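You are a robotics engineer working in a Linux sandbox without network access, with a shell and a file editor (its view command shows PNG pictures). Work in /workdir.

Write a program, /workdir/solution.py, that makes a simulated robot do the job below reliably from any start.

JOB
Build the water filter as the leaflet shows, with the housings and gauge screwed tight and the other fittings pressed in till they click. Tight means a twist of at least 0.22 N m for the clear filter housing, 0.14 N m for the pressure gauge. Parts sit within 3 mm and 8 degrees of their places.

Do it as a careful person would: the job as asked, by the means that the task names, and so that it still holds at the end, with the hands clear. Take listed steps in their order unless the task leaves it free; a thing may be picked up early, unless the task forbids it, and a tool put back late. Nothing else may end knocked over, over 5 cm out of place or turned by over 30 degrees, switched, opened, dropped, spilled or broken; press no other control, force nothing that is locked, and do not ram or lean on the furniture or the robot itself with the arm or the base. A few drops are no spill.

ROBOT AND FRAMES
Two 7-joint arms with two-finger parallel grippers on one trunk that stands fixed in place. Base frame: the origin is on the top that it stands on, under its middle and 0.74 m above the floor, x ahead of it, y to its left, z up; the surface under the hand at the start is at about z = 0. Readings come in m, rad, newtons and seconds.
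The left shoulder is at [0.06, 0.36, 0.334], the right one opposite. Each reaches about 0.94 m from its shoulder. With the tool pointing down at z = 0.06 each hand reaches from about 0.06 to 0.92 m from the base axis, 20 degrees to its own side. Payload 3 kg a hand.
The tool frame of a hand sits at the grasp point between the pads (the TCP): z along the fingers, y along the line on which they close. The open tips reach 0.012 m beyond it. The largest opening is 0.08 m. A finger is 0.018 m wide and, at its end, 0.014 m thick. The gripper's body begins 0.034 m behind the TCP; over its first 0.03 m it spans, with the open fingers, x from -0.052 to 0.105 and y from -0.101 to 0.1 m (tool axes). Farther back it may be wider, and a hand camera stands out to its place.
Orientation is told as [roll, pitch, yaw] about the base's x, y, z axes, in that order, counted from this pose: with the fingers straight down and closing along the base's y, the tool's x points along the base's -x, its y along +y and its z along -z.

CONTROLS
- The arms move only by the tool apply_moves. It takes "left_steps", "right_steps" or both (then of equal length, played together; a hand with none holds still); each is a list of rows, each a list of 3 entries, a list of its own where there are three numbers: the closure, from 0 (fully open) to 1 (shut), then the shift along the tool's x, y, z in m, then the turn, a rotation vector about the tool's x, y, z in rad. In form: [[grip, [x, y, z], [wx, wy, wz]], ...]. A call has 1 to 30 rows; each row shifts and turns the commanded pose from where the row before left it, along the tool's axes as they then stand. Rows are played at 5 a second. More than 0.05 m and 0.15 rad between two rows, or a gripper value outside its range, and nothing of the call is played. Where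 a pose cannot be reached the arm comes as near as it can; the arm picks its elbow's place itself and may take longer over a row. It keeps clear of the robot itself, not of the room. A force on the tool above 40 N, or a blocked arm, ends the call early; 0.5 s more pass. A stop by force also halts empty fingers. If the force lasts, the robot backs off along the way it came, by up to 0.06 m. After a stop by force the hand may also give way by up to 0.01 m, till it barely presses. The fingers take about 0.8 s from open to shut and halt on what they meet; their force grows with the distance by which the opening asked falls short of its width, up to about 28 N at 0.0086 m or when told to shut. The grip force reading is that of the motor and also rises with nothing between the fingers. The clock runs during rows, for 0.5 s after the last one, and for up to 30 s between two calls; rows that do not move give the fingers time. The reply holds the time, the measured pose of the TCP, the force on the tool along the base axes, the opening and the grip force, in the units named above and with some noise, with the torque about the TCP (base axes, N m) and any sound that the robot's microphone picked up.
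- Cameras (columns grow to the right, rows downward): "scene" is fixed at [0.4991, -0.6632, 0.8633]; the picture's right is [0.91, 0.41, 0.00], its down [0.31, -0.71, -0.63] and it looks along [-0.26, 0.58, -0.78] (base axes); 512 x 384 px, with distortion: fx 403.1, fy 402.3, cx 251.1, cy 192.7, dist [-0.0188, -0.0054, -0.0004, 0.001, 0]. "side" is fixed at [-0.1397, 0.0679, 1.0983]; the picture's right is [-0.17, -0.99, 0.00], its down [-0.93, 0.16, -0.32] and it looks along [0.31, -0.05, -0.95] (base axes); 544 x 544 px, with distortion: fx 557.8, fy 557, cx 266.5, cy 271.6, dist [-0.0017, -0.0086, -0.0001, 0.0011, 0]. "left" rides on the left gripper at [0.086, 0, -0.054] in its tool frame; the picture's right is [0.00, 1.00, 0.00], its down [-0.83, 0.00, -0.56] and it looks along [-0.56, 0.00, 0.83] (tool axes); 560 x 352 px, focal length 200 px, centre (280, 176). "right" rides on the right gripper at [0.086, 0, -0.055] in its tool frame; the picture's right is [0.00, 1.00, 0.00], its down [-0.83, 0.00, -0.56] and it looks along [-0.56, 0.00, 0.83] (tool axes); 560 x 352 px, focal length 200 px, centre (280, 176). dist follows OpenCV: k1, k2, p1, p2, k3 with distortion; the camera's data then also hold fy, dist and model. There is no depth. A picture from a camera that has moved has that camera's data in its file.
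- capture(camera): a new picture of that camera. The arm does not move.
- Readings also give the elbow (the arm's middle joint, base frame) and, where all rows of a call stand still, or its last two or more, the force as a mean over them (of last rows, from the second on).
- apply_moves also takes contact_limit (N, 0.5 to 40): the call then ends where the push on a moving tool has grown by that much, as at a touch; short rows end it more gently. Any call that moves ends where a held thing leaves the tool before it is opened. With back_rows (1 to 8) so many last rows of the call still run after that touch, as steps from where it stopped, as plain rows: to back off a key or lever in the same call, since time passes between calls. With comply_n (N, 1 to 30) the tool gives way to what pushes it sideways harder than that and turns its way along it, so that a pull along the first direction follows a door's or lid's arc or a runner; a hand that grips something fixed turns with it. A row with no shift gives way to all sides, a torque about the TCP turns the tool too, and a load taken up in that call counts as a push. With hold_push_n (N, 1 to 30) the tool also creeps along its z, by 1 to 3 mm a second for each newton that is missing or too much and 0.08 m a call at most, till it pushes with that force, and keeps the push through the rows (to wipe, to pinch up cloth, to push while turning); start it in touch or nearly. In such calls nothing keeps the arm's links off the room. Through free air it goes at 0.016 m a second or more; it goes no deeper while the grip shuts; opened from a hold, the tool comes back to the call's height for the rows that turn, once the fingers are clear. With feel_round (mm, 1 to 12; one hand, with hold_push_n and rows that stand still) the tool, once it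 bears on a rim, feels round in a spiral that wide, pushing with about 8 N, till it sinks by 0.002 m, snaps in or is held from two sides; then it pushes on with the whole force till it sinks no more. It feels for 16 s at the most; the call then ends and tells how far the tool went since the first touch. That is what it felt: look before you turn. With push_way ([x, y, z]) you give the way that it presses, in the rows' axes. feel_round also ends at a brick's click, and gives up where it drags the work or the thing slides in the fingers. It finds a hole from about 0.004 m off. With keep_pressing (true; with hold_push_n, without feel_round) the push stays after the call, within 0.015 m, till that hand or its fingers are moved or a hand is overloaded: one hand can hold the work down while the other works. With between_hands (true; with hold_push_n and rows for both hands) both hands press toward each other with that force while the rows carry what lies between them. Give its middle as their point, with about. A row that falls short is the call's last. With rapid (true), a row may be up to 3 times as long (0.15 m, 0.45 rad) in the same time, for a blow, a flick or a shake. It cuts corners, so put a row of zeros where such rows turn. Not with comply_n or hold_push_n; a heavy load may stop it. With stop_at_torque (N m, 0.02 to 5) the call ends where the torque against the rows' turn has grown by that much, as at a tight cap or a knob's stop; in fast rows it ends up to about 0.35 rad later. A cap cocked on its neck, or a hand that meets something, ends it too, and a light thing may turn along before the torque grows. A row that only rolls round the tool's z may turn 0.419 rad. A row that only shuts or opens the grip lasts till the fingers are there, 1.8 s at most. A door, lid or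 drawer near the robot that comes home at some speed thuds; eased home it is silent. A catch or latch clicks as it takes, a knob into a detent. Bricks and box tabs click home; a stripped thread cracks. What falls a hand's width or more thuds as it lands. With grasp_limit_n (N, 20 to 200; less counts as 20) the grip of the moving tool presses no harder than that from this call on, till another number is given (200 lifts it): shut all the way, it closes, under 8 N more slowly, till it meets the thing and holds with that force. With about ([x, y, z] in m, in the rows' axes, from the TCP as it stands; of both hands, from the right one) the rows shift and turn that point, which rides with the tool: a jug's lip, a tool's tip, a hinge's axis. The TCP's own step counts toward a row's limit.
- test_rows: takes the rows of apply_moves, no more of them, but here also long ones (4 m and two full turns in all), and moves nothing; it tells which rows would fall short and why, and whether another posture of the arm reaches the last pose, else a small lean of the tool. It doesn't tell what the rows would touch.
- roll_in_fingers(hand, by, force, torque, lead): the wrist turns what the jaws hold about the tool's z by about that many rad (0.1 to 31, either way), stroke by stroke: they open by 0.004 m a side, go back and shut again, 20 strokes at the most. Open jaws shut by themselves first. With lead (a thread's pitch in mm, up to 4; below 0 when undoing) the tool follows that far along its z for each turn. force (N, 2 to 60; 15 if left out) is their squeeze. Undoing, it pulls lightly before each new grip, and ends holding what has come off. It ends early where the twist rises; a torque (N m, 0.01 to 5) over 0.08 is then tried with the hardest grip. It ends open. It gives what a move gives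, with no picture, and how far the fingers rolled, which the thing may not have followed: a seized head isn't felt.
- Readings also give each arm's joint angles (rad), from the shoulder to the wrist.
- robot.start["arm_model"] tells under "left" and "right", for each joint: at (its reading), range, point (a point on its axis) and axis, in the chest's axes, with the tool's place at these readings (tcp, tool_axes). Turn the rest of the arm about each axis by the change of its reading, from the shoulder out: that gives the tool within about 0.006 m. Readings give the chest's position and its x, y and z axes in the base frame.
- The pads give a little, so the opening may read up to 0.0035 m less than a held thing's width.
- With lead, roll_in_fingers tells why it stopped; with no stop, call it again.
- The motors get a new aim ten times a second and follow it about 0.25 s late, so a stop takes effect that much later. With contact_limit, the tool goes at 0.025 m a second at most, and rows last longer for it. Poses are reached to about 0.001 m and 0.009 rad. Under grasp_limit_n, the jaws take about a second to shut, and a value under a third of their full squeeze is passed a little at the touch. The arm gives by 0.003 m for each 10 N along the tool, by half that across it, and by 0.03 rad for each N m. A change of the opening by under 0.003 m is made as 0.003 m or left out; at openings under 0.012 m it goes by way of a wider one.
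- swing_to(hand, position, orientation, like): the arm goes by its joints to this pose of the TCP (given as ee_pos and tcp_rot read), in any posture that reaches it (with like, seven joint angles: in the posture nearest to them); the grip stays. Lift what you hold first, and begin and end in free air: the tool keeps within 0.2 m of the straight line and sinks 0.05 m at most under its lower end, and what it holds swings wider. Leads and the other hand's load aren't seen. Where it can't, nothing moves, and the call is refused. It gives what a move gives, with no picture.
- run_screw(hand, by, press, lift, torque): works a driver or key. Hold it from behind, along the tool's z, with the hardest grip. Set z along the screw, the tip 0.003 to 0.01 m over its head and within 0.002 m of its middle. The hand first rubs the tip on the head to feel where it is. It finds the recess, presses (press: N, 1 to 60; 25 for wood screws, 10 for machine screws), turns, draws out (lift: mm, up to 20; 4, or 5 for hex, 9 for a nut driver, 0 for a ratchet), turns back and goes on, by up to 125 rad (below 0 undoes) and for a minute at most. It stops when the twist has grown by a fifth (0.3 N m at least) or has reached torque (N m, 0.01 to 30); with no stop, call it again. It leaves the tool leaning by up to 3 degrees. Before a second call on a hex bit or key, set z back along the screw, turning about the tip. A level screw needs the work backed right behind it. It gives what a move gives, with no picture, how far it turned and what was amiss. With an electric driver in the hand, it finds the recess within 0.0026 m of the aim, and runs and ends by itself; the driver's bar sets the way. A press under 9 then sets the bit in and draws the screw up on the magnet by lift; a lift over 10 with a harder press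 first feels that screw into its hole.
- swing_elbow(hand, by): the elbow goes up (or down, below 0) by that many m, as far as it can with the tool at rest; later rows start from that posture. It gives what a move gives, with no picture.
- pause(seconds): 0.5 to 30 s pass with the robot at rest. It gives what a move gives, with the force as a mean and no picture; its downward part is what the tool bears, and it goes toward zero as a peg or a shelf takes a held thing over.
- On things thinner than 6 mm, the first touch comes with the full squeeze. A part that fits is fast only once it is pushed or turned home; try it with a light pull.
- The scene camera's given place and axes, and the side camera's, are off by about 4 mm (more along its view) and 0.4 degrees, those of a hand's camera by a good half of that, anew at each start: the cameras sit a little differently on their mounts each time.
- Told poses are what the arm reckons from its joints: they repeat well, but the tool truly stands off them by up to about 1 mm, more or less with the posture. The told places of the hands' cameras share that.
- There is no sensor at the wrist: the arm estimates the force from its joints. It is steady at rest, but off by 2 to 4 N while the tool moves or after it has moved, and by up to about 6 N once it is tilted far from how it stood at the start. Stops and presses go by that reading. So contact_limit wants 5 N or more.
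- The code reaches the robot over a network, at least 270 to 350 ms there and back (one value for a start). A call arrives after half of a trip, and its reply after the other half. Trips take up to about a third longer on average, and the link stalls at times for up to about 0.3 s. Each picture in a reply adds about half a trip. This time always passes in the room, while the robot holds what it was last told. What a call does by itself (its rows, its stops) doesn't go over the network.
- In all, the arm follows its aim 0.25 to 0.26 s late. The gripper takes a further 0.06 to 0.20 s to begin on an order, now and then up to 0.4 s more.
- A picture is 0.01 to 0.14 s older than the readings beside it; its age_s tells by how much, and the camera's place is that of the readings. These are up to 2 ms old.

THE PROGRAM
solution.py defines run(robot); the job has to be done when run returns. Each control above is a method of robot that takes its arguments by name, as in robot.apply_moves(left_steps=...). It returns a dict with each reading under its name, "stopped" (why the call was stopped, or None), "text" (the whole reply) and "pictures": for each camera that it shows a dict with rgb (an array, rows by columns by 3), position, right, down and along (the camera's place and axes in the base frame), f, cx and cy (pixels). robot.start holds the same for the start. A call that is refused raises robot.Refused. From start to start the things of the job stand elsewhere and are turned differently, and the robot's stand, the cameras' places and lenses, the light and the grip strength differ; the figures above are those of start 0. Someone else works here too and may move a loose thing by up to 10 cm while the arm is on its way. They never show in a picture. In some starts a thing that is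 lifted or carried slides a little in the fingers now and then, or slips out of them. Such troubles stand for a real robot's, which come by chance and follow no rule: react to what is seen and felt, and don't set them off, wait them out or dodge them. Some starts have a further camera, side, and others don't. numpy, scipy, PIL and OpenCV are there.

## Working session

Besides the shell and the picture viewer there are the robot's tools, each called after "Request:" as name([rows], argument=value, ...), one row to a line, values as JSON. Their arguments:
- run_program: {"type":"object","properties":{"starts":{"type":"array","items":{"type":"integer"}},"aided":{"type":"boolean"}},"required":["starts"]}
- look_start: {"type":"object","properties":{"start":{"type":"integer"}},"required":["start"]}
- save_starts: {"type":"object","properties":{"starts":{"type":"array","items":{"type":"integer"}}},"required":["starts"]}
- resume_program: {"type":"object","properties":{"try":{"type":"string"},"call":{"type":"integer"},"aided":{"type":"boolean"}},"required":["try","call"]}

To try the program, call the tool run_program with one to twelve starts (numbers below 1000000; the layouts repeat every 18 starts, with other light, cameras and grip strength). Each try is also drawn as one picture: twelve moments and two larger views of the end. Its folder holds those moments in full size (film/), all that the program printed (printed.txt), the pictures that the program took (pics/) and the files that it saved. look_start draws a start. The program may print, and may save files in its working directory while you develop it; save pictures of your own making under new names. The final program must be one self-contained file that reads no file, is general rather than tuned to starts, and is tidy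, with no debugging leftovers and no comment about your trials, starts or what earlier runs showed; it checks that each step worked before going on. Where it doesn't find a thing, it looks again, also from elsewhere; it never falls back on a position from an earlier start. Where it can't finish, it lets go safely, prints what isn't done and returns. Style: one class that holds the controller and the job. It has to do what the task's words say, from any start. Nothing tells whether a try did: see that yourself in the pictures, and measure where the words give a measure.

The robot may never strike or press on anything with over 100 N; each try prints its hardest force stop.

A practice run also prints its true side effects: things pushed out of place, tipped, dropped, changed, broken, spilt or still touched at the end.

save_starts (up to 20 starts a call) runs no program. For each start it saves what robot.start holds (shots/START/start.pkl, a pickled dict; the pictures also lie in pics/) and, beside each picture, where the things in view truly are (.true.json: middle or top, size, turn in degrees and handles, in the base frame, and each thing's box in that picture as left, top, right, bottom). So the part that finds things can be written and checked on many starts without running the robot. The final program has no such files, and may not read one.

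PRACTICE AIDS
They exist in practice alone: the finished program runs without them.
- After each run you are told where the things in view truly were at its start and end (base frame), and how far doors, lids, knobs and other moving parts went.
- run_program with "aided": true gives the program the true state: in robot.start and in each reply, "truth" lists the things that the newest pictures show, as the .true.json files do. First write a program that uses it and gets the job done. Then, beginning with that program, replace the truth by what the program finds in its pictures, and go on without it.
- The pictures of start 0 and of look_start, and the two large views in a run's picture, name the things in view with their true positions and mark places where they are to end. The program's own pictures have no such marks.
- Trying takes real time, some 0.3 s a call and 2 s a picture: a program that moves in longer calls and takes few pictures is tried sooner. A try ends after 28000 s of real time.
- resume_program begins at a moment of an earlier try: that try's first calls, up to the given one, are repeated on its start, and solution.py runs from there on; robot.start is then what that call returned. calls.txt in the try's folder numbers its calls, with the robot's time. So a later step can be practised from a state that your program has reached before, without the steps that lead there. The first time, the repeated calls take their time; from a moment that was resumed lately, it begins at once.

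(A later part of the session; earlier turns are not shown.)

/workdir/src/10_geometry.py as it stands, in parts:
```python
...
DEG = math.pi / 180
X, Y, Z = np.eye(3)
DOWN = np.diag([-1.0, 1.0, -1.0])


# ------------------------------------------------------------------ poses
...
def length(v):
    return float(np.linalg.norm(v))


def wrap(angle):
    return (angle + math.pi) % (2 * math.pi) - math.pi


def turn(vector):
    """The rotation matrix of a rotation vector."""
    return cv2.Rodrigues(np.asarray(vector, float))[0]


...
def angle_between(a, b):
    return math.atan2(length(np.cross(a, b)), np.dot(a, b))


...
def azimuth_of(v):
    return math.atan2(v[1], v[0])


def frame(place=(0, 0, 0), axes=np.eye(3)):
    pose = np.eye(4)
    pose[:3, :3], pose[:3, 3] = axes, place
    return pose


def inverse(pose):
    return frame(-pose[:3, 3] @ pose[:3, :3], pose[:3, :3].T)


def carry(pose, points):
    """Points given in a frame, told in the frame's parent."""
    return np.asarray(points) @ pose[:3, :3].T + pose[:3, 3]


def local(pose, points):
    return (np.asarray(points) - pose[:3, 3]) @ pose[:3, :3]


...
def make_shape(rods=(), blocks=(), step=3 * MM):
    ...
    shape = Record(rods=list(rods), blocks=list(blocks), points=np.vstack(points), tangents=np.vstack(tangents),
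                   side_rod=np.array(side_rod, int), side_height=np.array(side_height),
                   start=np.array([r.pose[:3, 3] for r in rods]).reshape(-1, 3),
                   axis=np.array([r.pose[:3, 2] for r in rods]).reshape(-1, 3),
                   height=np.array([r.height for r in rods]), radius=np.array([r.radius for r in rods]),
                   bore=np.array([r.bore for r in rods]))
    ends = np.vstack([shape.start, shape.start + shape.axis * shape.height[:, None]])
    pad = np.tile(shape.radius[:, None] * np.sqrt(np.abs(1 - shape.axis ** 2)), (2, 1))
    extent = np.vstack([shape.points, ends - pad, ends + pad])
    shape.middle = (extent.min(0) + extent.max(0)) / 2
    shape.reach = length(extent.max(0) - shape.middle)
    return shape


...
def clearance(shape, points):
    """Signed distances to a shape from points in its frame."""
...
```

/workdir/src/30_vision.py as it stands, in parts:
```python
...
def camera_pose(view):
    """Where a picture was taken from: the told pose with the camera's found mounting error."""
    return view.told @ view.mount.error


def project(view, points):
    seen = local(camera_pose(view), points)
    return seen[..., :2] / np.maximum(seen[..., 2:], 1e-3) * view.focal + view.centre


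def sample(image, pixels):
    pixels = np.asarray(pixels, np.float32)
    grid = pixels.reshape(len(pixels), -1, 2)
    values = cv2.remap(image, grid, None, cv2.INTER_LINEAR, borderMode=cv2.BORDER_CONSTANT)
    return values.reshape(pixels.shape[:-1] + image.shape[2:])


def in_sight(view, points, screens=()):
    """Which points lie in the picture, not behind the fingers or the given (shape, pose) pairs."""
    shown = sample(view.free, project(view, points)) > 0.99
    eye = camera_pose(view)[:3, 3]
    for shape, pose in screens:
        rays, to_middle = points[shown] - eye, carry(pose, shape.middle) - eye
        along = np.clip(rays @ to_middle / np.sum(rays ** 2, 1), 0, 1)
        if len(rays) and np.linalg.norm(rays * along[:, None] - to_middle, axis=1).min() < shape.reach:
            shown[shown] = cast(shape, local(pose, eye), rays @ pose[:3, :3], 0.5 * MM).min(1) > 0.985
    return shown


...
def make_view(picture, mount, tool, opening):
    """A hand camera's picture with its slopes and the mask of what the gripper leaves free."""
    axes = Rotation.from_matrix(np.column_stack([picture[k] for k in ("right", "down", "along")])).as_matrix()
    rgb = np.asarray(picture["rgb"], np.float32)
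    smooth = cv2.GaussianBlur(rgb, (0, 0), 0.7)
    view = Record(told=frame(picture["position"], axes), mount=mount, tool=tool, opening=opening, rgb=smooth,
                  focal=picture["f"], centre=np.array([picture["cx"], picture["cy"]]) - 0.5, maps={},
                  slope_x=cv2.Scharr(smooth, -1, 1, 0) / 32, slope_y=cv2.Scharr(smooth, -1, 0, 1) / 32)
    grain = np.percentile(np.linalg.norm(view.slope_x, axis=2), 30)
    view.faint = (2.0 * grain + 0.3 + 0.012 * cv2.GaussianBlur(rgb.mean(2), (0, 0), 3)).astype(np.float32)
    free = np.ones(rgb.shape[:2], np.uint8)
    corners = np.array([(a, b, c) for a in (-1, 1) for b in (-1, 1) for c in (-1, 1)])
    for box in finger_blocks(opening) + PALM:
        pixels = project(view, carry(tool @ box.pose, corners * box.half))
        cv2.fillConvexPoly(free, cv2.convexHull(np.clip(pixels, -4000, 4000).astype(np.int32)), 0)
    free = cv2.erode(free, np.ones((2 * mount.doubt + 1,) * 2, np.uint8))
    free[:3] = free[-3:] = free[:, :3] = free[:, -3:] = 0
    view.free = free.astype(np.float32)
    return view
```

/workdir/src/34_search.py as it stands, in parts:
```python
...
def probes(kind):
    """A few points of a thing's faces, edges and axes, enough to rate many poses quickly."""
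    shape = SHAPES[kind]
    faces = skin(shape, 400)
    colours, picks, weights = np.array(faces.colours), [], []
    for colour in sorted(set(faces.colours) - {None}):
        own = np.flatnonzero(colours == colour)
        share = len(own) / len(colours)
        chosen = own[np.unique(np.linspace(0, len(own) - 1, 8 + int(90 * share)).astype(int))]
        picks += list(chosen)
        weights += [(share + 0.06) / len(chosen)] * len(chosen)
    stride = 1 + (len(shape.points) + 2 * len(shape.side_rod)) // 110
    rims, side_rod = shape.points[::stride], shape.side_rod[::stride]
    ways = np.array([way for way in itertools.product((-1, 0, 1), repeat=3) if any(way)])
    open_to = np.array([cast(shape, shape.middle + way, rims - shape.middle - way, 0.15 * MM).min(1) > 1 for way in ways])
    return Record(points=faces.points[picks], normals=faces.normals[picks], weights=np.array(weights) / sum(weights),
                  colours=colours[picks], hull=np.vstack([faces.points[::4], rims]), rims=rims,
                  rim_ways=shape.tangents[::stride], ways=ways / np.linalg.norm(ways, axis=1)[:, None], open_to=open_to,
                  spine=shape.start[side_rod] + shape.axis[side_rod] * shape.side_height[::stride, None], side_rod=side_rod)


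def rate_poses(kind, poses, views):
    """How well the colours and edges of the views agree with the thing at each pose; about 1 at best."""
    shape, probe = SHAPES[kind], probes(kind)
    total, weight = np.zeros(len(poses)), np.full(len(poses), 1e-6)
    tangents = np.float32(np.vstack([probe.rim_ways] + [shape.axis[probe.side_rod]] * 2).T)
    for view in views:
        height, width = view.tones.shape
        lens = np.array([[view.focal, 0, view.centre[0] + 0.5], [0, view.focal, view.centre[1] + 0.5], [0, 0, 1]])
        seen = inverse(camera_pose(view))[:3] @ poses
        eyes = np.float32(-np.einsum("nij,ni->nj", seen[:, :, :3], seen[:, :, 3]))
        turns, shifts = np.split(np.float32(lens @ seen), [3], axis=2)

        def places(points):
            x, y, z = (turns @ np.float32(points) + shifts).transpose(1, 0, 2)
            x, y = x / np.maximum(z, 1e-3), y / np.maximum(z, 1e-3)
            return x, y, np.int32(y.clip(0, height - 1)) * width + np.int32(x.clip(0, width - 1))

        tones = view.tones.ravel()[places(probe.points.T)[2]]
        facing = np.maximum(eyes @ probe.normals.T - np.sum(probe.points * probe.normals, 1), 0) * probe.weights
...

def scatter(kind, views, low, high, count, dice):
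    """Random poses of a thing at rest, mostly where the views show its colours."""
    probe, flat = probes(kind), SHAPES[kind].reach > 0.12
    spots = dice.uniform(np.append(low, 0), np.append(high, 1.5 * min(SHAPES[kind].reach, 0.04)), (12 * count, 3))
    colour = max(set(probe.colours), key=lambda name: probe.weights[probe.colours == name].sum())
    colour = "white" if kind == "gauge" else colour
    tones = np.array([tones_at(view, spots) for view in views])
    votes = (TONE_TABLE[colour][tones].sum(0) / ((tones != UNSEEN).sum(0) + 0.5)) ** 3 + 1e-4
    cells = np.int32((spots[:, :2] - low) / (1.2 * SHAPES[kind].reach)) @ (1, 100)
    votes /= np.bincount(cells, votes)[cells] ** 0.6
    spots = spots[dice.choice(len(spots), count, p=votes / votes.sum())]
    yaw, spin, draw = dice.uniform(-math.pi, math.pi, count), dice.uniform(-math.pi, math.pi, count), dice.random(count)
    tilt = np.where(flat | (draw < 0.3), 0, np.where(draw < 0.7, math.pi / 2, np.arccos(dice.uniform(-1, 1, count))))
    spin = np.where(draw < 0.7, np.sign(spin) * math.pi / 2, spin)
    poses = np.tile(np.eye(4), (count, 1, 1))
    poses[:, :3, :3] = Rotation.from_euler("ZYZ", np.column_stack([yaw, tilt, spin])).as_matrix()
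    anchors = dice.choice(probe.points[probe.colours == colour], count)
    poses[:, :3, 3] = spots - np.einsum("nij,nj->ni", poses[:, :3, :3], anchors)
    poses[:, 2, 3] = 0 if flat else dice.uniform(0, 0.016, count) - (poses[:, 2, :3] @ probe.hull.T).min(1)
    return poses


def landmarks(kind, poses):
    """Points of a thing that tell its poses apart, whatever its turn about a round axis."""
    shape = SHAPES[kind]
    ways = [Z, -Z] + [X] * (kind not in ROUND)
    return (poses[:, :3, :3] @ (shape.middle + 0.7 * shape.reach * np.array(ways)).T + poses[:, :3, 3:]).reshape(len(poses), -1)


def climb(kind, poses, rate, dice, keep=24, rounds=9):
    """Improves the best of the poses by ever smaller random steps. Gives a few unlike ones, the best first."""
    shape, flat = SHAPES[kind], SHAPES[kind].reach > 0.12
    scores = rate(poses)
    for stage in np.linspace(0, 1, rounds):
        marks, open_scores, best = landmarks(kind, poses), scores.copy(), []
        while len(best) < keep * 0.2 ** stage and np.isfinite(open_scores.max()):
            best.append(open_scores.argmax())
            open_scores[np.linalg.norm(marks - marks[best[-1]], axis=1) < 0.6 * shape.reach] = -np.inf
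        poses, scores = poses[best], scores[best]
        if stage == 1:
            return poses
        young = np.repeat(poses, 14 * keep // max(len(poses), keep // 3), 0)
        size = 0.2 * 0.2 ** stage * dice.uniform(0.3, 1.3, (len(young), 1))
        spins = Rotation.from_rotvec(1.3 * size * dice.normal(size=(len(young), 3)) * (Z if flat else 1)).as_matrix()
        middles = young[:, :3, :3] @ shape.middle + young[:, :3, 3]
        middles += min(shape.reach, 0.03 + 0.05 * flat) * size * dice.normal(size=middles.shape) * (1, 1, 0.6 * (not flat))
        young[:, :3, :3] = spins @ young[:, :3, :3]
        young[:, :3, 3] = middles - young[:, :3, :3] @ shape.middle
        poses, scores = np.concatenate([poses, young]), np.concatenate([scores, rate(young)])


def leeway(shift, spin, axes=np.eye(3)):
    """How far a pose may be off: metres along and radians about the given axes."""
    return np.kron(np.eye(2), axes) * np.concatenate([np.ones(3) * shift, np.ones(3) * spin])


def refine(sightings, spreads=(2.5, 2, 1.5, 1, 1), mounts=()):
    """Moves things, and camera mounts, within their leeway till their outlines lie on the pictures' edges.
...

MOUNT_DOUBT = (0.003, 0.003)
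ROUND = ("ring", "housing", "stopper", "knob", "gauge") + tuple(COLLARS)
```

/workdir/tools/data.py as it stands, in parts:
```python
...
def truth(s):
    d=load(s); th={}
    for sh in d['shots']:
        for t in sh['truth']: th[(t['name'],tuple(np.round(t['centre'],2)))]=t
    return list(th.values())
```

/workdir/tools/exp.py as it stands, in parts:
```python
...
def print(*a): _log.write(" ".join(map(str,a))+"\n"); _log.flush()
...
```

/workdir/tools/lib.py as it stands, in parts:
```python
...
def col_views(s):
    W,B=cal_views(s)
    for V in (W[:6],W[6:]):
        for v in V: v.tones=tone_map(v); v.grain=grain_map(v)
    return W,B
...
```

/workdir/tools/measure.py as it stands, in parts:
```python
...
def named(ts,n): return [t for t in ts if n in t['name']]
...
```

```bash
cd /workdir && python - <<'E'
s=open('src/34_search.py').read()
a=s.index('def scatter'); b=s.index('    yaw, spin, draw')
s=s[:a]+'''def scatter(kind, views, spots, count, dice):
    """Random poses of a thing at rest, mostly through those spots at which the views show a patch of its colour."""
    reach, probe = SHAPES[kind].reach, probes(kind)
    flat, colour = reach > 0.12, max(set(probe.colours), key=lambda name: probe.weights[probe.colours == name].sum())
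    colour = "white" if kind == "gauge" else colour
    votes, voters = 0, 0.5
    for view in views:
        patch = TONE_TABLE[colour][view.tones]
        patch -= (0 if flat else 0.9) * cv2.blur(patch, (int(2200 * min(reach, 0.04)),) * 2)
        pixels = project(view, spots)
        shown = sample(view.free, pixels)
        votes, voters = votes + shown * sample(patch, pixels), voters + shown
    votes = np.maximum(votes / voters, 0.03) ** 3
    cells = np.int32((spots - spots.min(0)) / (1.2 * reach)) @ (1, 100, 0)
    votes = votes / np.bincount(cells, votes)[cells] ** 0.3
    spots = spots[dice.choice(len(spots), count, p=votes / votes.sum())]
'''+s[b:]
s=s.replace('''MOUNT_DOUBT = (0.003''','''def make_thing(kind, pose, play=None, screens=()):
    return Record(kind=kind, shape=SHAPES[kind], pose=pose, leeway=play, screens=list(screens), fit=0.0, shown=0.0)


def room_round(things, points):
    """Distances from points to the nearest of the things."""
    return np.min([clearance(t.shape, local(t.pose, points)) for t in things] + [np.ones(len(points))], 0)


def search(kind, views, low, high, others, dice, hints=(), count=2000):
    """The likeliest poses of a thing that rests within an area, fitted to the edges; the best comes first."""
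    shape, probe = SHAPES[kind], probes(kind)
    flat = shape.reach > 0.12

    def rate(poses):
        foot = (poses[:, 2, :3] @ probe.hull.T).min(1) + poses[:, 2, 3]
        afloat = np.clip(foot - 0.018, 0, 0.005) + np.maximum(-0.002 - foot, 0)
        return rate_poses(kind, poses, views) - 20 * afloat + 0.03 * (poses[:, 2, 2] > 0.99)

    spots = dice.uniform((*low[:2], 0), (*high[:2], 1.5 * min(shape.reach, 0.04)), (10 * count, 3))
    spots = spots[room_round([t for t in others if "board" not in t.kind], spots) > 0.004]
    poses = np.concatenate([scatter(kind, views, spots, count, dice), np.reshape(hints, (-1, 4, 4))])
    found = []
    for pose in climb(kind, poses, rate, dice):
        thing = make_thing(kind, pose, leeway((0.01, 0.01, 0), 0.05 * Z) if flat else leeway(0.004, 0.15), others)
        nearest = sorted(views, key=lambda view: length(camera_pose(view)[:3, 3] - pose[:3, 3]))
        refine([(view, thing) for view in nearest[:6]])
        overlap = np.mean(room_round(others, carry(thing.pose, probe.hull)) < -0.003)
        thing.score = 0.5 * (rate(thing.pose[None])[0] + thing.fit) - min(0.3, 2 * overlap)
        found.append(thing)
    return sorted(found, key=lambda thing: -thing.score)


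MOUNT_DOUBT = (0.003''')
s=s.replace('''        young[:, :3, :3] = spins @ young[:, :3, :3]''','''        young[::3, :3, :3] = spins[::3].transpose(0, 2, 1) @ young[::3, :3, :3]
        young[:, :3, :3] = spins @ young[:, :3, :3]''')
open('src/34_search.py','w').write(s)
s=open('src/30_vision.py').read()
s=s.replace("    for shape, pose in screens:\n","    for shape, pose in ((thing.shape, thing.pose) for thing in screens):\n").replace("the given (shape, pose) pairs","the given things")
open('src/30_vision.py','w').write(s)
E
cat > tools/t_find.py <<'E'
import sys,time
from measure import *
NAMES={'grey board':'grey parts','blue board':'blue parts'}
ORDER=['base','leaflet','grey board','blue board']+['housing']*3+['ring']*3+['green','black','cream','stopper','knob','gauge','elbow','spout']
def mid(t): return carry(t.pose,t.shape.middle)
def survey(W,dice,T=None):
    known=[]
    for kind in ORDER:
        t0=time.time(); hints=[]
        if kind=='spout': hints=[known[3].pose@frame((.045,.092,.011),turn(Z*a)@turn(Y*.06)) for a in np.arange(0,6.28,.1)]
        out=search(kind,W,(0.08,-0.62),(0.72,0.66),known,dice,hints)
        if out[0].shape.reach<0.12:
            c=mid(out[0]); r=out[0].shape.reach*1.2
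            V=sorted([v for v in W if in_sight(v,c[None])[0]],key=lambda v:length(camera_pose(v)[:3,3]-c))[:6]
            first=out
            out=search(kind,V,c-r,c+r,known,dice,[t.pose for t in out[:1]],600)
            out+=[t for t in first if length(mid(t)-c)>r][:1]
        known.append(out[0]); out[0].out=out; out[0].took=time.time()-t0
    return known
if __name__=='__main__':
  for s in eval(sys.argv[1]):
    W,B=col_views(s); T=truth(s); dice=np.random.default_rng(int(sys.argv[2]) if len(sys.argv)>2 else 1); t0=time.time()
    K=survey(W,dice); line=''
    for k in K:
        tt=named(T,NAMES.get(k.kind,k.kind))
        def d(t):
            b=min(tt,key=lambda b:length(b['centre']-mid(t))); return length(b['centre']-mid(t))*1000,angle_between(t.pose[:3,2],Z)/DEG-b['tilt'],wrap(azimuth_of(t.pose[:3,0])-b['yaw']*DEG)/DEG*(t.shape.reach>.12)
        e=d(k); line+=f' {k.kind[:4]} {k.score:.2f}'
        if e[0]>(4 if k.kind!='leaflet' else 30) or (8<abs(e[1]) and not(abs(e[1])>172 and k.kind in('ring','cream','black','green'))) or abs(e[2])>3:
            print('  BAD',s,k.kind,*[f'[{t.score:.2f} {t.fit:.2f} d%.0f t%.0f y%.0f]'%d(t) for t in k.out])
    print(s,f'{time.time()-t0:.0f}s',line,flush=True)
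    pickle.dump([(k.kind,k.pose) for k in K],open(f'/workdir/view/found{s}.pkl','wb'))
E
cd tools && export OMP_NUM_THREADS=1; (python t_find.py "range(0,9)" > /tmp/o1 &  python t_find.py "range(9,18)" > /tmp/o2; wait); cat /tmp/o1 /tmp/o2
```

```text
  BAD 0 blue board [0.72 0.50 d1 t0 y-180] [0.70 0.52 d1 t0 y0] [0.69 0.48 d1 t0 y90] [0.69 0.49 d1 t0 y-90] [0.42 0.29 d72 t0 y-0]
  BAD 0 gauge [0.45 0.29 d307 t-22 y-0] [0.42 0.25 d308 t-45 y-0] [0.40 0.25 d317 t-21 y0] [0.39 0.22 d331 t-28 y-0] [0.37 0.23 d285 t-41 y0] [0.45 0.32 d13 t-32 y0]
  BAD 0 elbow [0.48 0.25 d578 t-69 y-0] [0.48 0.26 d590 t-82 y-0] [0.48 0.21 d582 t-82 y-0] [0.45 0.24 d572 t-84 y0] [0.44 0.19 d563 t-84 y-0] [0.47 0.30 d294 t-66 y-0]
  BAD 0 spout [0.67 0.44 d480 t52 y0] [0.63 0.41 d374 t93 y0] [0.60 0.34 d583 t2 y0] [0.60 0.37 d384 t76 y0] [0.57 0.33 d541 t2 y0] [0.60 0.37 d369 t72 y0]
0 13s  base 0.77 leaf 0.90 grey 0.65 blue 0.72 hous 0.90 hous 0.92 hous 0.92 ring 1.13 ring 1.12 ring 1.12 gree 1.05 blac 1.02 crea 1.00 stop 0.92 knob 0.86 gaug 0.45 elbo 0.48 spou 0.67
  BAD 1 base [0.44 0.39 d86 t0 y0] [0.39 0.28 d274 t0 y-89] [0.38 0.27 d9 t0 y-180] [0.36 0.26 d299 t0 y-89] [0.33 0.24 d266 t0 y91]
  BAD 1 leaflet [0.67 0.64 d39 t0 y-0] [0.58 0.55 d870 t0 y-87] [0.39 0.27 d930 t0 y3] [0.31 0.12 d816 t0 y80] [0.30 0.11 d832 t0 y79]
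  BAD 1 grey board [0.50 0.34 d1 t0 y-90] [0.48 0.38 d0 t0 y90] [0.35 0.25 d73 t0 y-90] [0.33 0.23 d61 t0 y180] [0.32 0.19 d28 t0 y-180]
  BAD 1 elbow [0.59 0.36 d354 t-53 y0] [0.56 0.33 d334 t-0 y-0] [0.56 0.34 d355 t-55 y-0] [0.54 0.31 d340 t-5 y-0] [0.53 0.29 d352 t16 y-0] [0.51 0.28 d262 t-82 y-0]
  BAD 1 spout [1.04 0.74 d361 t110 y-0] [1.02 0.72 d404 t-3 y0] [0.97 0.68 d404 t-3 y-0] [0.92 0.62 d368 t-3 y0] [0.82 0.49 d435 t-4 y0] [0.65 0.45 d680 t9 y-0]
1 12s  base 0.44 leaf 0.67 grey 0.50 blue 0.73 hous 1.02 hous 1.02 hous 1.02 ring 1.14 ring 1.14 ring 1.15 gree 1.05 blac 1.14 crea 1.02 stop 0.95 knob 0.98 gaug 0.94 elbo 0.59 spou 1.04
  BAD 2 leaflet [0.64 0.65 d143 t0 y0] [0.63 0.62 d46 t0 y0] [0.49 0.28 d645 t0 y93] [0.39 0.25 d301 t0 y131] [0.39 0.28 d156 t0 y178]
  BAD 2 black [0.42 0.28 d749 t89 y-0] [0.42 0.25 d699 t131 y-0] [0.42 0.30 d729 t0 y-0] [0.40 0.29 d707 t152 y-0] [0.35 0.29 d759 t95 y0] [0.36 0.23 d800 t108 y0]
  BAD 2 elbow [0.54 0.35 d260 t-86 y-0] [0.53 0.34 d277 t-80 y-0] [0.52 0.29 d271 t-86 y-0] [0.52 0.30 d276 t-82 y-0] [0.51 0.30 d280 t-78 y-0] [0.51 0.34 d283 t-82 y-0]
  BAD 2 spout [0.76 0.51 d483 t85 y-0] [0.66 0.45 d508 t85 y0] [0.59 0.38 d507 t131 y-0] [0.59 0.38 d509 t95 y-0] [0.54 0.30 d478 t117 y0] [0.70 0.57 d1 t-0 y-0]
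2 12s  base 0.80 leaf 0.64 grey 0.73 blue 0.66 hous 0.95 hous 0.93 hous 0.95 ring 1.11 ring 1.11 ring 1.13 gree 1.09 blac 0.42 crea 1.04 stop 0.99 knob 0.83 gaug 0.90 elbo 0.54 spou 0.76
  BAD 3 leaflet [0.62 0.61 d47 t0 y0] [0.61 0.61 d144 t0 y0] [0.41 0.32 d698 t0 y88] [0.37 0.23 d184 t0 y180] [0.35 0.21 d163 t0 y-180]
  BAD 3 elbow [0.54 0.31 d525 t-86 y0] [0.52 0.28 d517 t-83 y0] [0.50 0.26 d528 t-85 y0] [0.49 0.26 d527 t79 y0] [0.47 0.23 d531 t-82 y0] [0.50 0.27 d363 t-82 y0]
  BAD 3 spout [0.71 0.48 d456 t85 y-0] [0.65 0.45 d441 t84 y0] [0.63 0.41 d503 t81 y0] [0.60 0.37 d425 t89 y0] [0.58 0.40 d475 t80 y0] [0.55 0.33 d302 t2 y-0]
3 12s  base 0.83 leaf 0.62 grey 0.63 blue 0.70 hous 0.91 hous 0.90 hous 0.90 ring 1.03 ring 1.04 ring 1.03 gree 1.11 blac 1.16 crea 1.13 stop 0.85 knob 1.00 gaug 0.93 elbo 0.54 spou 0.71
  BAD 4 blue board [0.68 0.50 d1 t0 y180] [0.68 0.48 d1 t0 y90] [0.54 0.38 d24 t0 y-0] [0.54 0.35 d18 t0 y-90] [0.53 0.34 d45 t0 y0]
  BAD 4 elbow [0.50 0.31 d560 t1 y0] [0.50 0.28 d536 t-83 y0] [0.49 0.26 d554 t-89 y0] [0.49 0.30 d572 t-81 y0] [0.49 0.26 d551 t-2 y-0] [0.50 0.35 d345 t-81 y0]
  BAD 4 spout [0.71 0.46 d396 t87 y0] [0.65 0.39 d357 t115 y-0] [0.65 0.43 d363 t86 y0] [0.62 0.45 d460 t80 y0] [0.61 0.43 d516 t84 y0] [0.52 0.38 d287 t90 y0]
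4 12s  base 0.82 leaf 0.88 grey 0.68 blue 0.68 hous 0.94 hous 0.98 hous 0.99 ring 1.13 ring 1.14 ring 1.13 gree 0.99 blac 1.13 crea 1.16 stop 0.92 knob 0.97 gaug 0.90 elbo 0.50 spou 0.71
  BAD 5 elbow [0.52 0.30 d240 t-83 y0] [0.52 0.30 d243 t-80 y-0] [0.51 0.27 d252 t-82 y-0] [0.50 0.27 d252 t-88 y-0] [0.50 0.25 d239 t-87 y-0] [0.49 0.30 d483 t-87 y-0]
5 12s  base 0.82 leaf 0.78 grey 0.70 blue 0.76 hous 0.89 hous 0.92 hous 0.89 ring 1.12 ring 1.12 ring 1.12 gree 1.13 blac 1.04 crea 1.00 stop 0.92 knob 0.93 gaug 0.91 elbo 0.52 spou 0.70
  BAD 6 elbow [0.60 0.41 d485 t-28 y-0] [0.53 0.30 d453 t-86 y-0] [0.50 0.29 d432 t-83 y-0] [0.50 0.28 d454 t-85 y-0] [0.47 0.24 d438 t-86 y-0] [0.50 0.31 d257 t-78 y-0]
  BAD 6 spout [0.98 0.70 d364 t-3 y-0] [0.93 0.61 d334 t3 y-0] [0.90 0.58 d391 t-1 y0] [0.86 0.59 d403 t4 y0] [0.75 0.40 d428 t44 y0] [0.69 0.48 d219 t27 y-0]
6 12s  base 0.82 leaf 0.88 grey 0.69 blue 0.76 hous 0.98 hous 0.97 hous 0.98 ring 1.15 ring 1.15 ring 1.14 gree 1.05 blac 1.13 crea 1.08 stop 0.74 knob 0.98 gaug 0.91 elbo 0.60 spou 0.98
  BAD 7 leaflet [0.69 0.65 d37 t0 y-0] [0.45 0.38 d816 t0 y90] [0.44 0.33 d744 t0 y-90] [0.41 0.32 d790 t0 y89] [0.36 0.16 d684 t0 y-83]
  BAD 7 elbow [0.52 0.29 d331 t-83 y-0] [0.52 0.29 d316 t-81 y-0] [0.50 0.28 d322 t-85 y-0] [0.47 0.23 d335 t-86 y-0] [0.47 0.22 d333 t-87 y-0]
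7 11s  base 0.83 leaf 0.69 grey 0.68 blue 0.80 hous 0.90 hous 0.89 hous 0.89 ring 1.14 ring 1.15 ring 1.14 gree 1.13 blac 1.17 crea 1.05 stop 0.97 knob 1.07 gaug 0.96 elbo 0.52 spou 0.75
  BAD 8 leaflet [0.45 0.24 d543 t0 y89] [0.35 0.24 d126 t0 y-173] [0.32 0.17 d67 t0 y22] [0.31 0.15 d167 t0 y123] [0.28 0.16 d182 t0 y-176]
  BAD 8 elbow [0.54 0.33 d197 t-58 y0] [0.54 0.30 d197 t36 y0] [0.52 0.35 d196 t-36 y0] [0.52 0.30 d203 t-66 y0] [0.51 0.28 d196 t-65 y0] [0.49 0.32 d333 t-58 y-0]
8 12s  base 0.78 leaf 0.45 grey 0.72 blue 0.65 hous 0.88 hous 0.92 hous 0.87 ring 1.13 ring 1.12 ring 1.12 gree 1.07 blac 1.00 crea 1.01 stop 0.92 knob 0.99 gaug 0.92 elbo 0.54 spou 0.72
  BAD 9 leaflet [0.63 0.62 d71 t0 y0] [0.41 0.29 d694 t0 y-84] [0.39 0.34 d106 t0 y-163] [0.36 0.24 d227 t0 y146] [0.34 0.18 d103 t0 y-139]
  BAD 9 blue board [0.73 0.51 d1 t0 y-90] [0.56 0.37 d22 t0 y180] [0.55 0.39 d15 t0 y90] [0.53 0.38 d36 t0 y-0] [0.52 0.37 d24 t0 y-0]
  BAD 9 cream [0.98 0.66 d1 t93 y0] [0.77 0.48 d6 t0 y-0] [0.64 0.41 d26 t97 y-0] [0.61 0.35 d11 t20 y-0] [0.60 0.38 d14 t-12 y0] [0.43 0.29 d352 t45 y0]
  BAD 9 elbow [0.53 0.34 d334 t-30 y-0] [0.52 0.29 d343 t-85 y0] [0.50 0.31 d361 t-83 y-0] [0.48 0.27 d341 t-84 y0] [0.46 0.22 d361 t5 y-0] [0.47 0.27 d504 t-84 y0]
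  BAD 9 spout [0.64 0.42 d504 t89 y0] [0.64 0.43 d590 t23 y-0] [0.63 0.41 d497 t142 y0] [0.58 0.37 d509 t88 y0] [0.57 0.34 d421 t141 y-0] [0.50 0.29 d159 t2 y-0]
9 13s  base 0.81 leaf 0.63 grey 0.55 blue 0.73 hous 0.93 hous 0.94 hous 0.92 ring 1.15 ring 1.16 ring 1.15 gree 0.97 blac 1.04 crea 0.98 stop 0.56 knob 0.94 gaug 0.88 elbo 0.53 spou 0.64
  BAD 10 elbow [0.58 0.32 d220 t18 y-0] [0.53 0.30 d215 t-87 y0] [0.53 0.35 d233 t-81 y0] [0.52 0.28 d220 t-84 y-0] [0.50 0.25 d209 t-3 y-0] [0.47 0.27 d217 t-82 y0]
  BAD 10 spout [0.80 0.55 d709 t26 y0] [0.74 0.52 d720 t27 y-0] [0.74 0.51 d743 t27 y-0] [0.64 0.46 d578 t88 y0] [0.63 0.42 d698 t123 y0] [0.68 0.57 d2 t0 y0]
10 13s  base 0.81 leaf 0.89 grey 0.69 blue 0.68 hous 0.93 hous 0.94 hous 0.94 ring 1.14 ring 1.14 ring 1.13 gree 1.06 blac 1.05 crea 1.08 stop 0.96 knob 0.94 gaug 0.91 elbo 0.58 spou 0.80
  BAD 11 leaflet [0.61 0.61 d52 t0 y0] [0.52 0.48 d141 t0 y0] [0.44 0.36 d164 t0 y-180] [0.33 0.18 d208 t0 y69] [0.29 0.10 d703 t0 y-78]
  BAD 11 elbow [0.59 0.39 d254 t-33 y-0] [0.57 0.38 d255 t-21 y-0] [0.54 0.31 d234 t20 y-0] [0.52 0.33 d255 t-18 y-0] [0.48 0.28 d241 t25 y-0] [0.50 0.36 d364 t-52 y-0]
11 12s  base 0.84 leaf 0.61 grey 0.68 blue 0.73 hous 1.05 hous 1.04 hous 1.04 ring 1.15 ring 1.15 ring 1.14 gree 1.09 blac 1.16 crea 1.14 stop 0.97 knob 1.04 gaug 0.94 elbo 0.59 spou 0.83
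  BAD 12 leaflet [0.54 0.54 d88 t0 y0] [0.38 0.26 d693 t0 y-85] [0.31 0.19 d173 t0 y152] [0.31 0.25 d203 t0 y93] [0.29 0.21 d166 t0 y-58]
  BAD 12 elbow [0.53 0.38 d286 t-35 y0] [0.50 0.30 d300 t-84 y0] [0.48 0.29 d307 t-87 y0] [0.47 0.25 d307 t-83 y0] [0.46 0.26 d311 t-89 y0] [0.49 0.31 d346 t-79 y0]
12 12s  base 0.79 leaf 0.54 grey 0.62 blue 0.72 hous 0.92 hous 0.92 hous 0.92 ring 1.10 ring 1.10 ring 1.10 gree 1.02 blac 1.09 crea 1.04 stop 0.73 knob 0.98 gaug 0.88 elbo 0.53 spou 0.75
  BAD 13 blue board [0.69 0.45 d1 t0 y-91] [0.57 0.37 d20 t0 y89] [0.55 0.36 d33 t0 y-1] [0.52 0.35 d24 t0 y180] [0.51 0.34 d44 t0 y89]
  BAD 13 elbow [0.51 0.30 d440 t-86 y0] [0.50 0.28 d457 t-80 y0] [0.48 0.24 d455 t-85 y0] [0.48 0.24 d462 t-87 y0] [0.48 0.25 d456 t-86 y0] [0.45 0.24 d227 t-86 y0]
  BAD 13 spout [0.69 0.47 d314 t81 y0] [0.68 0.44 d318 t107 y0] [0.66 0.45 d436 t75 y0] [0.65 0.48 d309 t87 y0] [0.65 0.47 d353 t75 y0] [0.57 0.40 d431 t80 y0]
13 12s  base 0.79 leaf 0.83 grey 0.50 blue 0.69 hous 0.99 hous 0.99 hous 0.97 ring 1.11 ring 1.11 ring 1.11 gree 0.98 blac 0.93 crea 1.15 stop 0.66 knob 0.94 gaug 0.92 elbo 0.51 spou 0.69
  BAD 14 leaflet [0.66 0.69 d55 t0 y0] [0.62 0.64 d63 t0 y0] [0.41 0.24 d160 t0 y-180] [0.34 0.08 d742 t0 y-96] [0.31 0.17 d146 t0 y164]
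  BAD 14 elbow [0.52 0.31 d441 t11 y-0] [0.52 0.31 d454 t-21 y-0] [0.52 0.32 d422 t-60 y0] [0.51 0.33 d411 t24 y-0] [0.50 0.29 d451 t-11 y-0] [0.49 0.30 d713 t-95 y0]
14 12s  base 0.81 leaf 0.66 grey 0.66 blue 0.68 hous 1.03 hous 1.03 hous 1.02 ring 1.12 ring 1.13 ring 1.13 gree 1.07 blac 0.95 crea 1.07 stop 0.87 knob 0.96 gaug 0.90 elbo 0.52 spou 0.65
  BAD 15 gauge [0.47 0.27 d441 t38 y0] [0.45 0.30 d436 t7 y-0] [0.43 0.27 d456 t32 y0] [0.43 0.25 d430 t39 y-0] [0.42 0.24 d406 t49 y-0] [0.12 0.24 d335 t7 y0]
  BAD 15 elbow [0.51 0.28 d473 t-85 y-0] [0.50 0.27 d464 t23 y0] [0.49 0.29 d481 t20 y-0] [0.48 0.26 d477 t-85 y-0] [0.47 0.26 d491 t-82 y-0]
15 12s  base 0.78 leaf 0.85 grey 0.66 blue 0.75 hous 0.91 hous 0.96 hous 0.96 ring 1.07 ring 1.07 ring 1.07 gree 1.11 blac 1.05 crea 1.12 stop 0.93 knob 0.98 gaug 0.47 elbo 0.51 spou 0.77
  BAD 16 leaflet [0.68 0.69 d60 t0 y-0] [0.63 0.63 d146 t0 y-0] [0.61 0.59 d761 t0 y-88] [0.53 0.47 d807 t0 y-88] [0.38 0.31 d148 t0 y175]
  BAD 16 elbow [0.77 0.50 d1186 t-86 y0] [0.75 0.49 d1188 t-82 y0] [0.74 0.49 d1203 t-83 y-0] [0.73 0.46 d1196 t-80 y0] [0.72 0.44 d1194 t17 y-0] [0.54 0.34 d541 t-84 y-0]
  BAD 16 spout [0.99 0.66 d370 t4 y0] [0.89 0.54 d365 t-3 y-0] [0.86 0.52 d397 t2 y0] [0.75 0.37 d322 t1 y-0] [0.68 0.43 d361 t46 y0] [0.65 0.48 d492 t83 y0]
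16 11s  base 0.80 leaf 0.68 grey 0.57 blue 0.72 hous 1.03 hous 1.03 hous 1.02 ring 1.12 ring 1.12 ring 1.12 gree 1.04 blac 0.92 crea 1.07 stop 0.86 knob 0.88 gaug 0.93 elbo 0.77 spou 0.99
  BAD 17 elbow [0.54 0.30 d485 t-85 y0] [0.53 0.28 d507 t-83 y0] [0.52 0.27 d507 t-85 y0] [0.52 0.30 d508 t-68 y0] [0.48 0.24 d495 t-85 y0] [0.49 0.31 d1201 t-88 y0]
17 11s  base 0.84 leaf 0.84 grey 0.71 blue 0.75 hous 1.09 hous 0.99 hous 1.08 ring 1.14 ring 1.14 ring 1.14 gree 1.09 blac 1.17 crea 1.17 stop 0.92 knob 0.98 gaug 0.92 elbo 0.54 spou 0.71
```

```bash
cd /workdir && python - <<'E'
s=open('src/34_search.py').read()
a=s.index('def scatter'); b=s.index('def landmarks')
s=s[:a]+'''def patches(kind, views, low, high, others):
    """Yields clusters of points at which the views agree on the thing's main colour, the likeliest first."""
    reach, colour = SHAPES[kind].reach, probes(kind).main_colour
    step, heights = max(0.003, reach / 15), np.linspace(0.005, 1.6 * min(reach, 0.06), 8)
    columns, rows = np.int32((np.subtract(high, low)[:2]) / step) + 1
    spots = np.stack(np.meshgrid(low[0] + step * np.arange(columns), low[1] + step * np.arange(rows), heights), -1)
    tally = np.zeros((rows, columns, len(heights), 2), np.float32)
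    for view in views:
        camera, image = lens_of(view) @ inverse(camera_pose(view))[:3], cv2.merge([TONE_TABLE[colour][view.tones], view.free])
        for k, height in enumerate(heights):
            plane = camera @ np.array([[step, 0, low[0]], [0, step, low[1]], [0, 0, height], [0, 0, 1]])
            tally[:, :, k] += cv2.warpPerspective(image, plane, (columns, rows), flags=cv2.WARP_INVERSE_MAP | cv2.INTER_LINEAR)
    votes = (tally[..., 0] / (tally[..., 1] + 0.5)) ** 2
    likely = votes > 0.05
    votes[likely] *= room_round([t for t in others if "board" not in t.kind], spots[likely]) > 0.004
    peaks = cv2.GaussianBlur(votes, (0, 0), 0.3 * reach / step) - cv2.GaussianBlur(votes, (0, 0), 0.9 * reach / step)
    peaks = peaks.max(2)
    while peaks.max() > 0.005:
        away = np.linalg.norm(spots[..., 0, :2] - spots[np.unravel_index(peaks.argmax(), peaks.shape)][0, :2], axis=2)
        peaks[away < reach] = 0
        yield spots[away < 0.8 * reach].reshape(-1, 3), votes[away < 0.8 * reach].ravel().astype(float) ** 2 + 1e-9


def scatter(kind, spots, votes, count, dice):
    """Random poses of a thing at rest that pass through the spots."""
    probe = probes(kind)
    yaw, spin = dice.uniform(-math.pi, math.pi, (2, count))
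    draw = dice.random(count) * (kind not in FURNITURE)
    tilt = np.where(draw < 0.25, 0, np.where(draw < 0.65, math.pi / 2, np.arccos(dice.uniform(-1, 1, count))))
    spin = np.where(draw < 0.65, np.sign(spin) * tilt, spin)
    yaw = yaw / 5 - math.pi / 2 if kind in FURNITURE and kind != "base" else yaw
    poses = np.tile(np.eye(4), (count, 1, 1))
    poses[:, :3, :3] = Rotation.from_euler("ZYZ", np.column_stack([yaw, tilt, spin])).as_matrix()
    anchors = dice.choice(probe.points[probe.colours == probe.main_colour], (12, count)).mean(0)
    through = dice.choice(spots, (12, count), p=votes / votes.sum()).mean(0)
    poses[:, :3, 3] = through - np.einsum("nij,nj->ni", poses[:, :3, :3], anchors)
    poses[:, 2, 3] = 0 if kind in FURNITURE else poses[:, 2, 3] + dice.uniform(0, 0.016, count) - foot_of(kind, poses)
    return poses


def foot_of(kind, poses):
    return (poses[..., 2, :3] @ probes(kind).hull.T).min(-1) + poses[..., 2, 3]


'''+s[b:]
s=s.replace("shape, flat = SHAPES[kind], SHAPES[kind].reach > 0.12","shape, flat = SHAPES[kind], kind in FURNITURE")
s=s.replace("        lens = np.array([[view.focal, 0, view.centre[0] + 0.5], [0, view.focal, view.centre[1] + 0.5], [0, 0, 1]])\n","")
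s=s.replace("lens @ seen","lens_of(view) @ seen").replace("np.int32(y.clip(0, height - 1)) * width + np.int32(x.clip(0, width - 1))","np.int32(y.clip(0, height - 1) + 0.5) * width + np.int32(x.clip(0, width - 1) + 0.5)")
s=s.replace("colours=colours[picks], hull","colours=colours[picks], main_colour=main, hull")
s=s.replace("    stride = 1 +",'''    main = "white" if kind == "gauge" else max(set(colours[picks]), key=list(colours).count)
    stride = 1 +''')
a=s.index('def room_round'); b=s.index('MOUNT_DOUBT = (')
s=s[:a]+'''def middle_of(thing):
    return carry(thing.pose, thing.shape.middle)


def room_round(things, points, enough=0.03):
    """Distances from points to the nearest of the things, as far as they are under `enough`."""
    room = np.full(len(points), enough)
    for thing in things:
        own = local(thing.pose, points)
        near = np.flatnonzero(np.all(np.abs(own - thing.shape.middle) < thing.shape.half + enough, 1))
        if len(near):
            room[near] = np.minimum(room[near], clearance(thing.shape, own[near]))
    return room


def best_views(views, place, count=5):
    ranked = sorted(views, key=lambda view: length(camera_pose(view)[:3, 3] - place) + (not in_sight(view, place[None])[0]))
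    return ranked[:count]


def settle(kind, poses, views, others, dice):
    """The thing at the best pose that can be reached from the given guesses, with a `score` of about 1 if it is there."""
    def rate(poses):
        foot = foot_of(kind, poses)
        afloat = np.clip(foot - 0.018, 0, 0.005) + np.maximum(-0.002 - foot, 0)
        return rate_poses(kind, poses, views) - 20 * afloat + 0.03 * (poses[:, 2, 2] > 0.99)

    views = best_views(views, carry(poses.mean(0), SHAPES[kind].middle), 10 if kind == "leaflet" else 5)
    play = leeway((0.01, 0.01, 0), 0.05 * Z) if kind in FURNITURE else leeway(0.004, 0.15)
    found = [make_thing(kind, pose, play, others) for pose in climb(kind, poses, rate, dice)]
    for thing in found:
        refine([(view, thing) for view in views])
        overlap = np.mean(room_round(others, carry(thing.pose, probes(kind).hull)) < -0.003)
        thing.score = 0.5 * (rate(thing.pose[None])[0] + thing.fit) / CLEAR_SCORE.get(kind, 0.9) - min(0.3, 2 * overlap)
    return max(found, key=lambda thing: thing.score)


def search(kind, views, low, high, others, dice, hints=(), tries=6):
    """Looks for a thing within an area, first at the hinted poses. Gives the best match, or None."""
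    found = [settle(kind, np.array(hints), views, others, dice)] if len(hints) else []
    for spots, votes in itertools.islice(patches(kind, views, low, high, others), tries):
        if any(thing.score > 0.9 for thing in found):
            break
        found.append(settle(kind, scatter(kind, spots, votes, 600, dice), views, others, dice))
    best = max(found, key=lambda thing: thing.score, default=None)
    if best and best.score < 1:
        again = scatter(kind, middle_of(best)[None], np.ones(1), 900, dice)
        best = settle(kind, np.concatenate([again, [best.pose]]), views, others, dice)
    return best


CLEAR_SCORE = {"base": 0.78, "leaflet": 0.8, "grey board": 0.62, "blue board": 0.66, "spout": 0.68}
FURNITURE = ("base", "leaflet", "grey board", "blue board")
'''+s[b:]
s=s.replace("keep=24, rounds=9","keep=15, rounds=9")
open('src/34_search.py','w').write(s)
s=open('src/30_vision.py').read()
s=s.replace('def sample(','''def lens_of(view):
    return np.array([[view.focal, 0, view.centre[0]], [0, view.focal, view.centre[1]], [0, 0, 1]])


def sample(''')
open('src/30_vision.py','w').write(s)
s=open('src/10_geometry.py').read()
s=s.replace('''    shape.middle = (extent.min(0) + extent.max(0)) / 2
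    shape.reach = length(extent.max(0) - shape.middle)''','''    shape.middle, shape.half = (extent.max(0) + extent.min(0)) / 2, (extent.max(0) - extent.min(0)) / 2
    shape.reach = length(shape.half)''')
s=s.replace("extent = np.vstack([shape.points, ends - pad, ends + pad])","extent = np.vstack([ends - pad, ends + pad] + [carry(b.pose, CORNERS * b.half) for b in blocks])")
s=s.replace("DOWN = np.diag([-1.0, 1.0, -1.0])\n","DOWN = np.diag([-1.0, 1.0, -1.0])\nCORNERS = np.array(list(itertools.product((-1, 1), repeat=3)))\n")
open('src/10_geometry.py','w').write(s)
s=open('src/30_vision.py').read()
s=s.replace("    corners = np.array([(a, b, c) for a in (-1, 1) for b in (-1, 1) for c in (-1, 1)])\n","").replace("corners * box.half","CORNERS * box.half")
open('src/30_vision.py','w').write(s)
E
cat > tools/t_find.py <<'E'
import sys,time
from measure import *
NAMES={'grey board':'grey parts','blue board':'blue parts'}
ORDER=['base','grey board','blue board','leaflet']+['housing']*3+['ring']*3+['green','black','cream','stopper','knob','gauge','elbow','spout']
mid=middle_of
def survey(W,dice,T=None):
    known=[]
    for kind in ORDER:
        t0=time.time(); hints=[]
        if kind=='spout': hints=[known[2].pose@frame((.045,.092,.011),turn(Z*a)@turn(Y*.06)) for a in np.arange(0,6.28,.1)]
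        if kind=='leaflet': hints=[frame((dice.uniform(.45,.75),dice.uniform(-.2,.3),0),turn(Z*dice.normal(-1.57,.1))) for _ in range(600)]
        t=search(kind,W,(0.12,-0.6),(0.66,0.62),known,dice,hints)
        known.append(t); t.took=time.time()-t0
    return known
if __name__=='__main__':
  for s in eval(sys.argv[1]):
    W,B=col_views(s); T=truth(s); dice=np.random.default_rng(int(sys.argv[2]) if len(sys.argv)>2 else 1); t0=time.time()
    K=survey(W,dice); line=''
    for t in K:
        b=min(named(T,NAMES.get(t.kind,t.kind)),key=lambda b:length(b['centre']-mid(t)))
        e=length(b['centre']-mid(t))*1000,angle_between(t.pose[:3,2],Z)/DEG-b['tilt'],wrap(azimuth_of(t.pose[:3,0])-b['yaw']*DEG)/DEG*(t.shape.reach>.12)
        if t.kind in('ring','cream','black','green'): e=e[0],min(abs(e[1]),abs(180-e[1]-2*b['tilt'])),0
        if e[0]>4 or 8<abs(e[1]) or abs(e[2])>3: line+=f' BAD:{t.kind}[{t.score:.2f} d%.0f t%.0f y%.0f]'%e
        elif t.score<0.9: line+=f' {t.kind} {t.score:.2f}'
    print(s,f'{time.time()-t0:.0f}s',line,flush=True)
    pickle.dump([(k.kind,k.pose) for k in K],open(f'/workdir/view/found{s}.pkl','wb'))
E
cat > tools/par.sh <<'E'
#!/bin/bash
cd /workdir/tools; export OMP_NUM_THREADS=1; f=$1; shift
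(python $f "range(0,9)" "$@" > /tmp/o1 2>&1 &  python $f "range(9,18)" "$@" > /tmp/o2 2>&1; wait); cat /tmp/o1 /tmp/o2
E
chmod +x tools/par.sh; tools/par.sh t_find.py
```

```text
0 7s  BAD:gauge[0.53 d697 t30 y-0] elbow 0.69
1 6s  BAD:housing[1.00 d20 t22 y0] BAD:cream[1.12 d5 t4 y0] elbow 0.75 BAD:spout[0.92 d5 t-1 y0]
2 6s  elbow 0.74
3 10s  elbow 0.79
4 7s  elbow 0.76
5 9s  housing 0.90 elbow 0.70
6 7s  elbow 0.71
7 7s  BAD:cream[0.51 d114 t88 y0] elbow 0.82
8 7s  housing 0.89 BAD:elbow[0.75 d3 t15 y0]
9 7s  stopper 0.79 elbow 0.76
10 7s  BAD:elbow[0.52 d330 t-66 y0]
11 8s  BAD:blue board[1.12 d1 t0 y90] BAD:elbow[0.78 d2 t10 y0] BAD:spout[1.04 d472 t83 y0]
12 7s  stopper 0.85 elbow 0.76
13 8s  grey board 0.82 stopper 0.77 BAD:elbow[0.78 d2 t10 y0]
14 7s  elbow 0.70
15 6s  elbow 0.67
16 7s  elbow 0.71
17 6s  elbow 0.85
```

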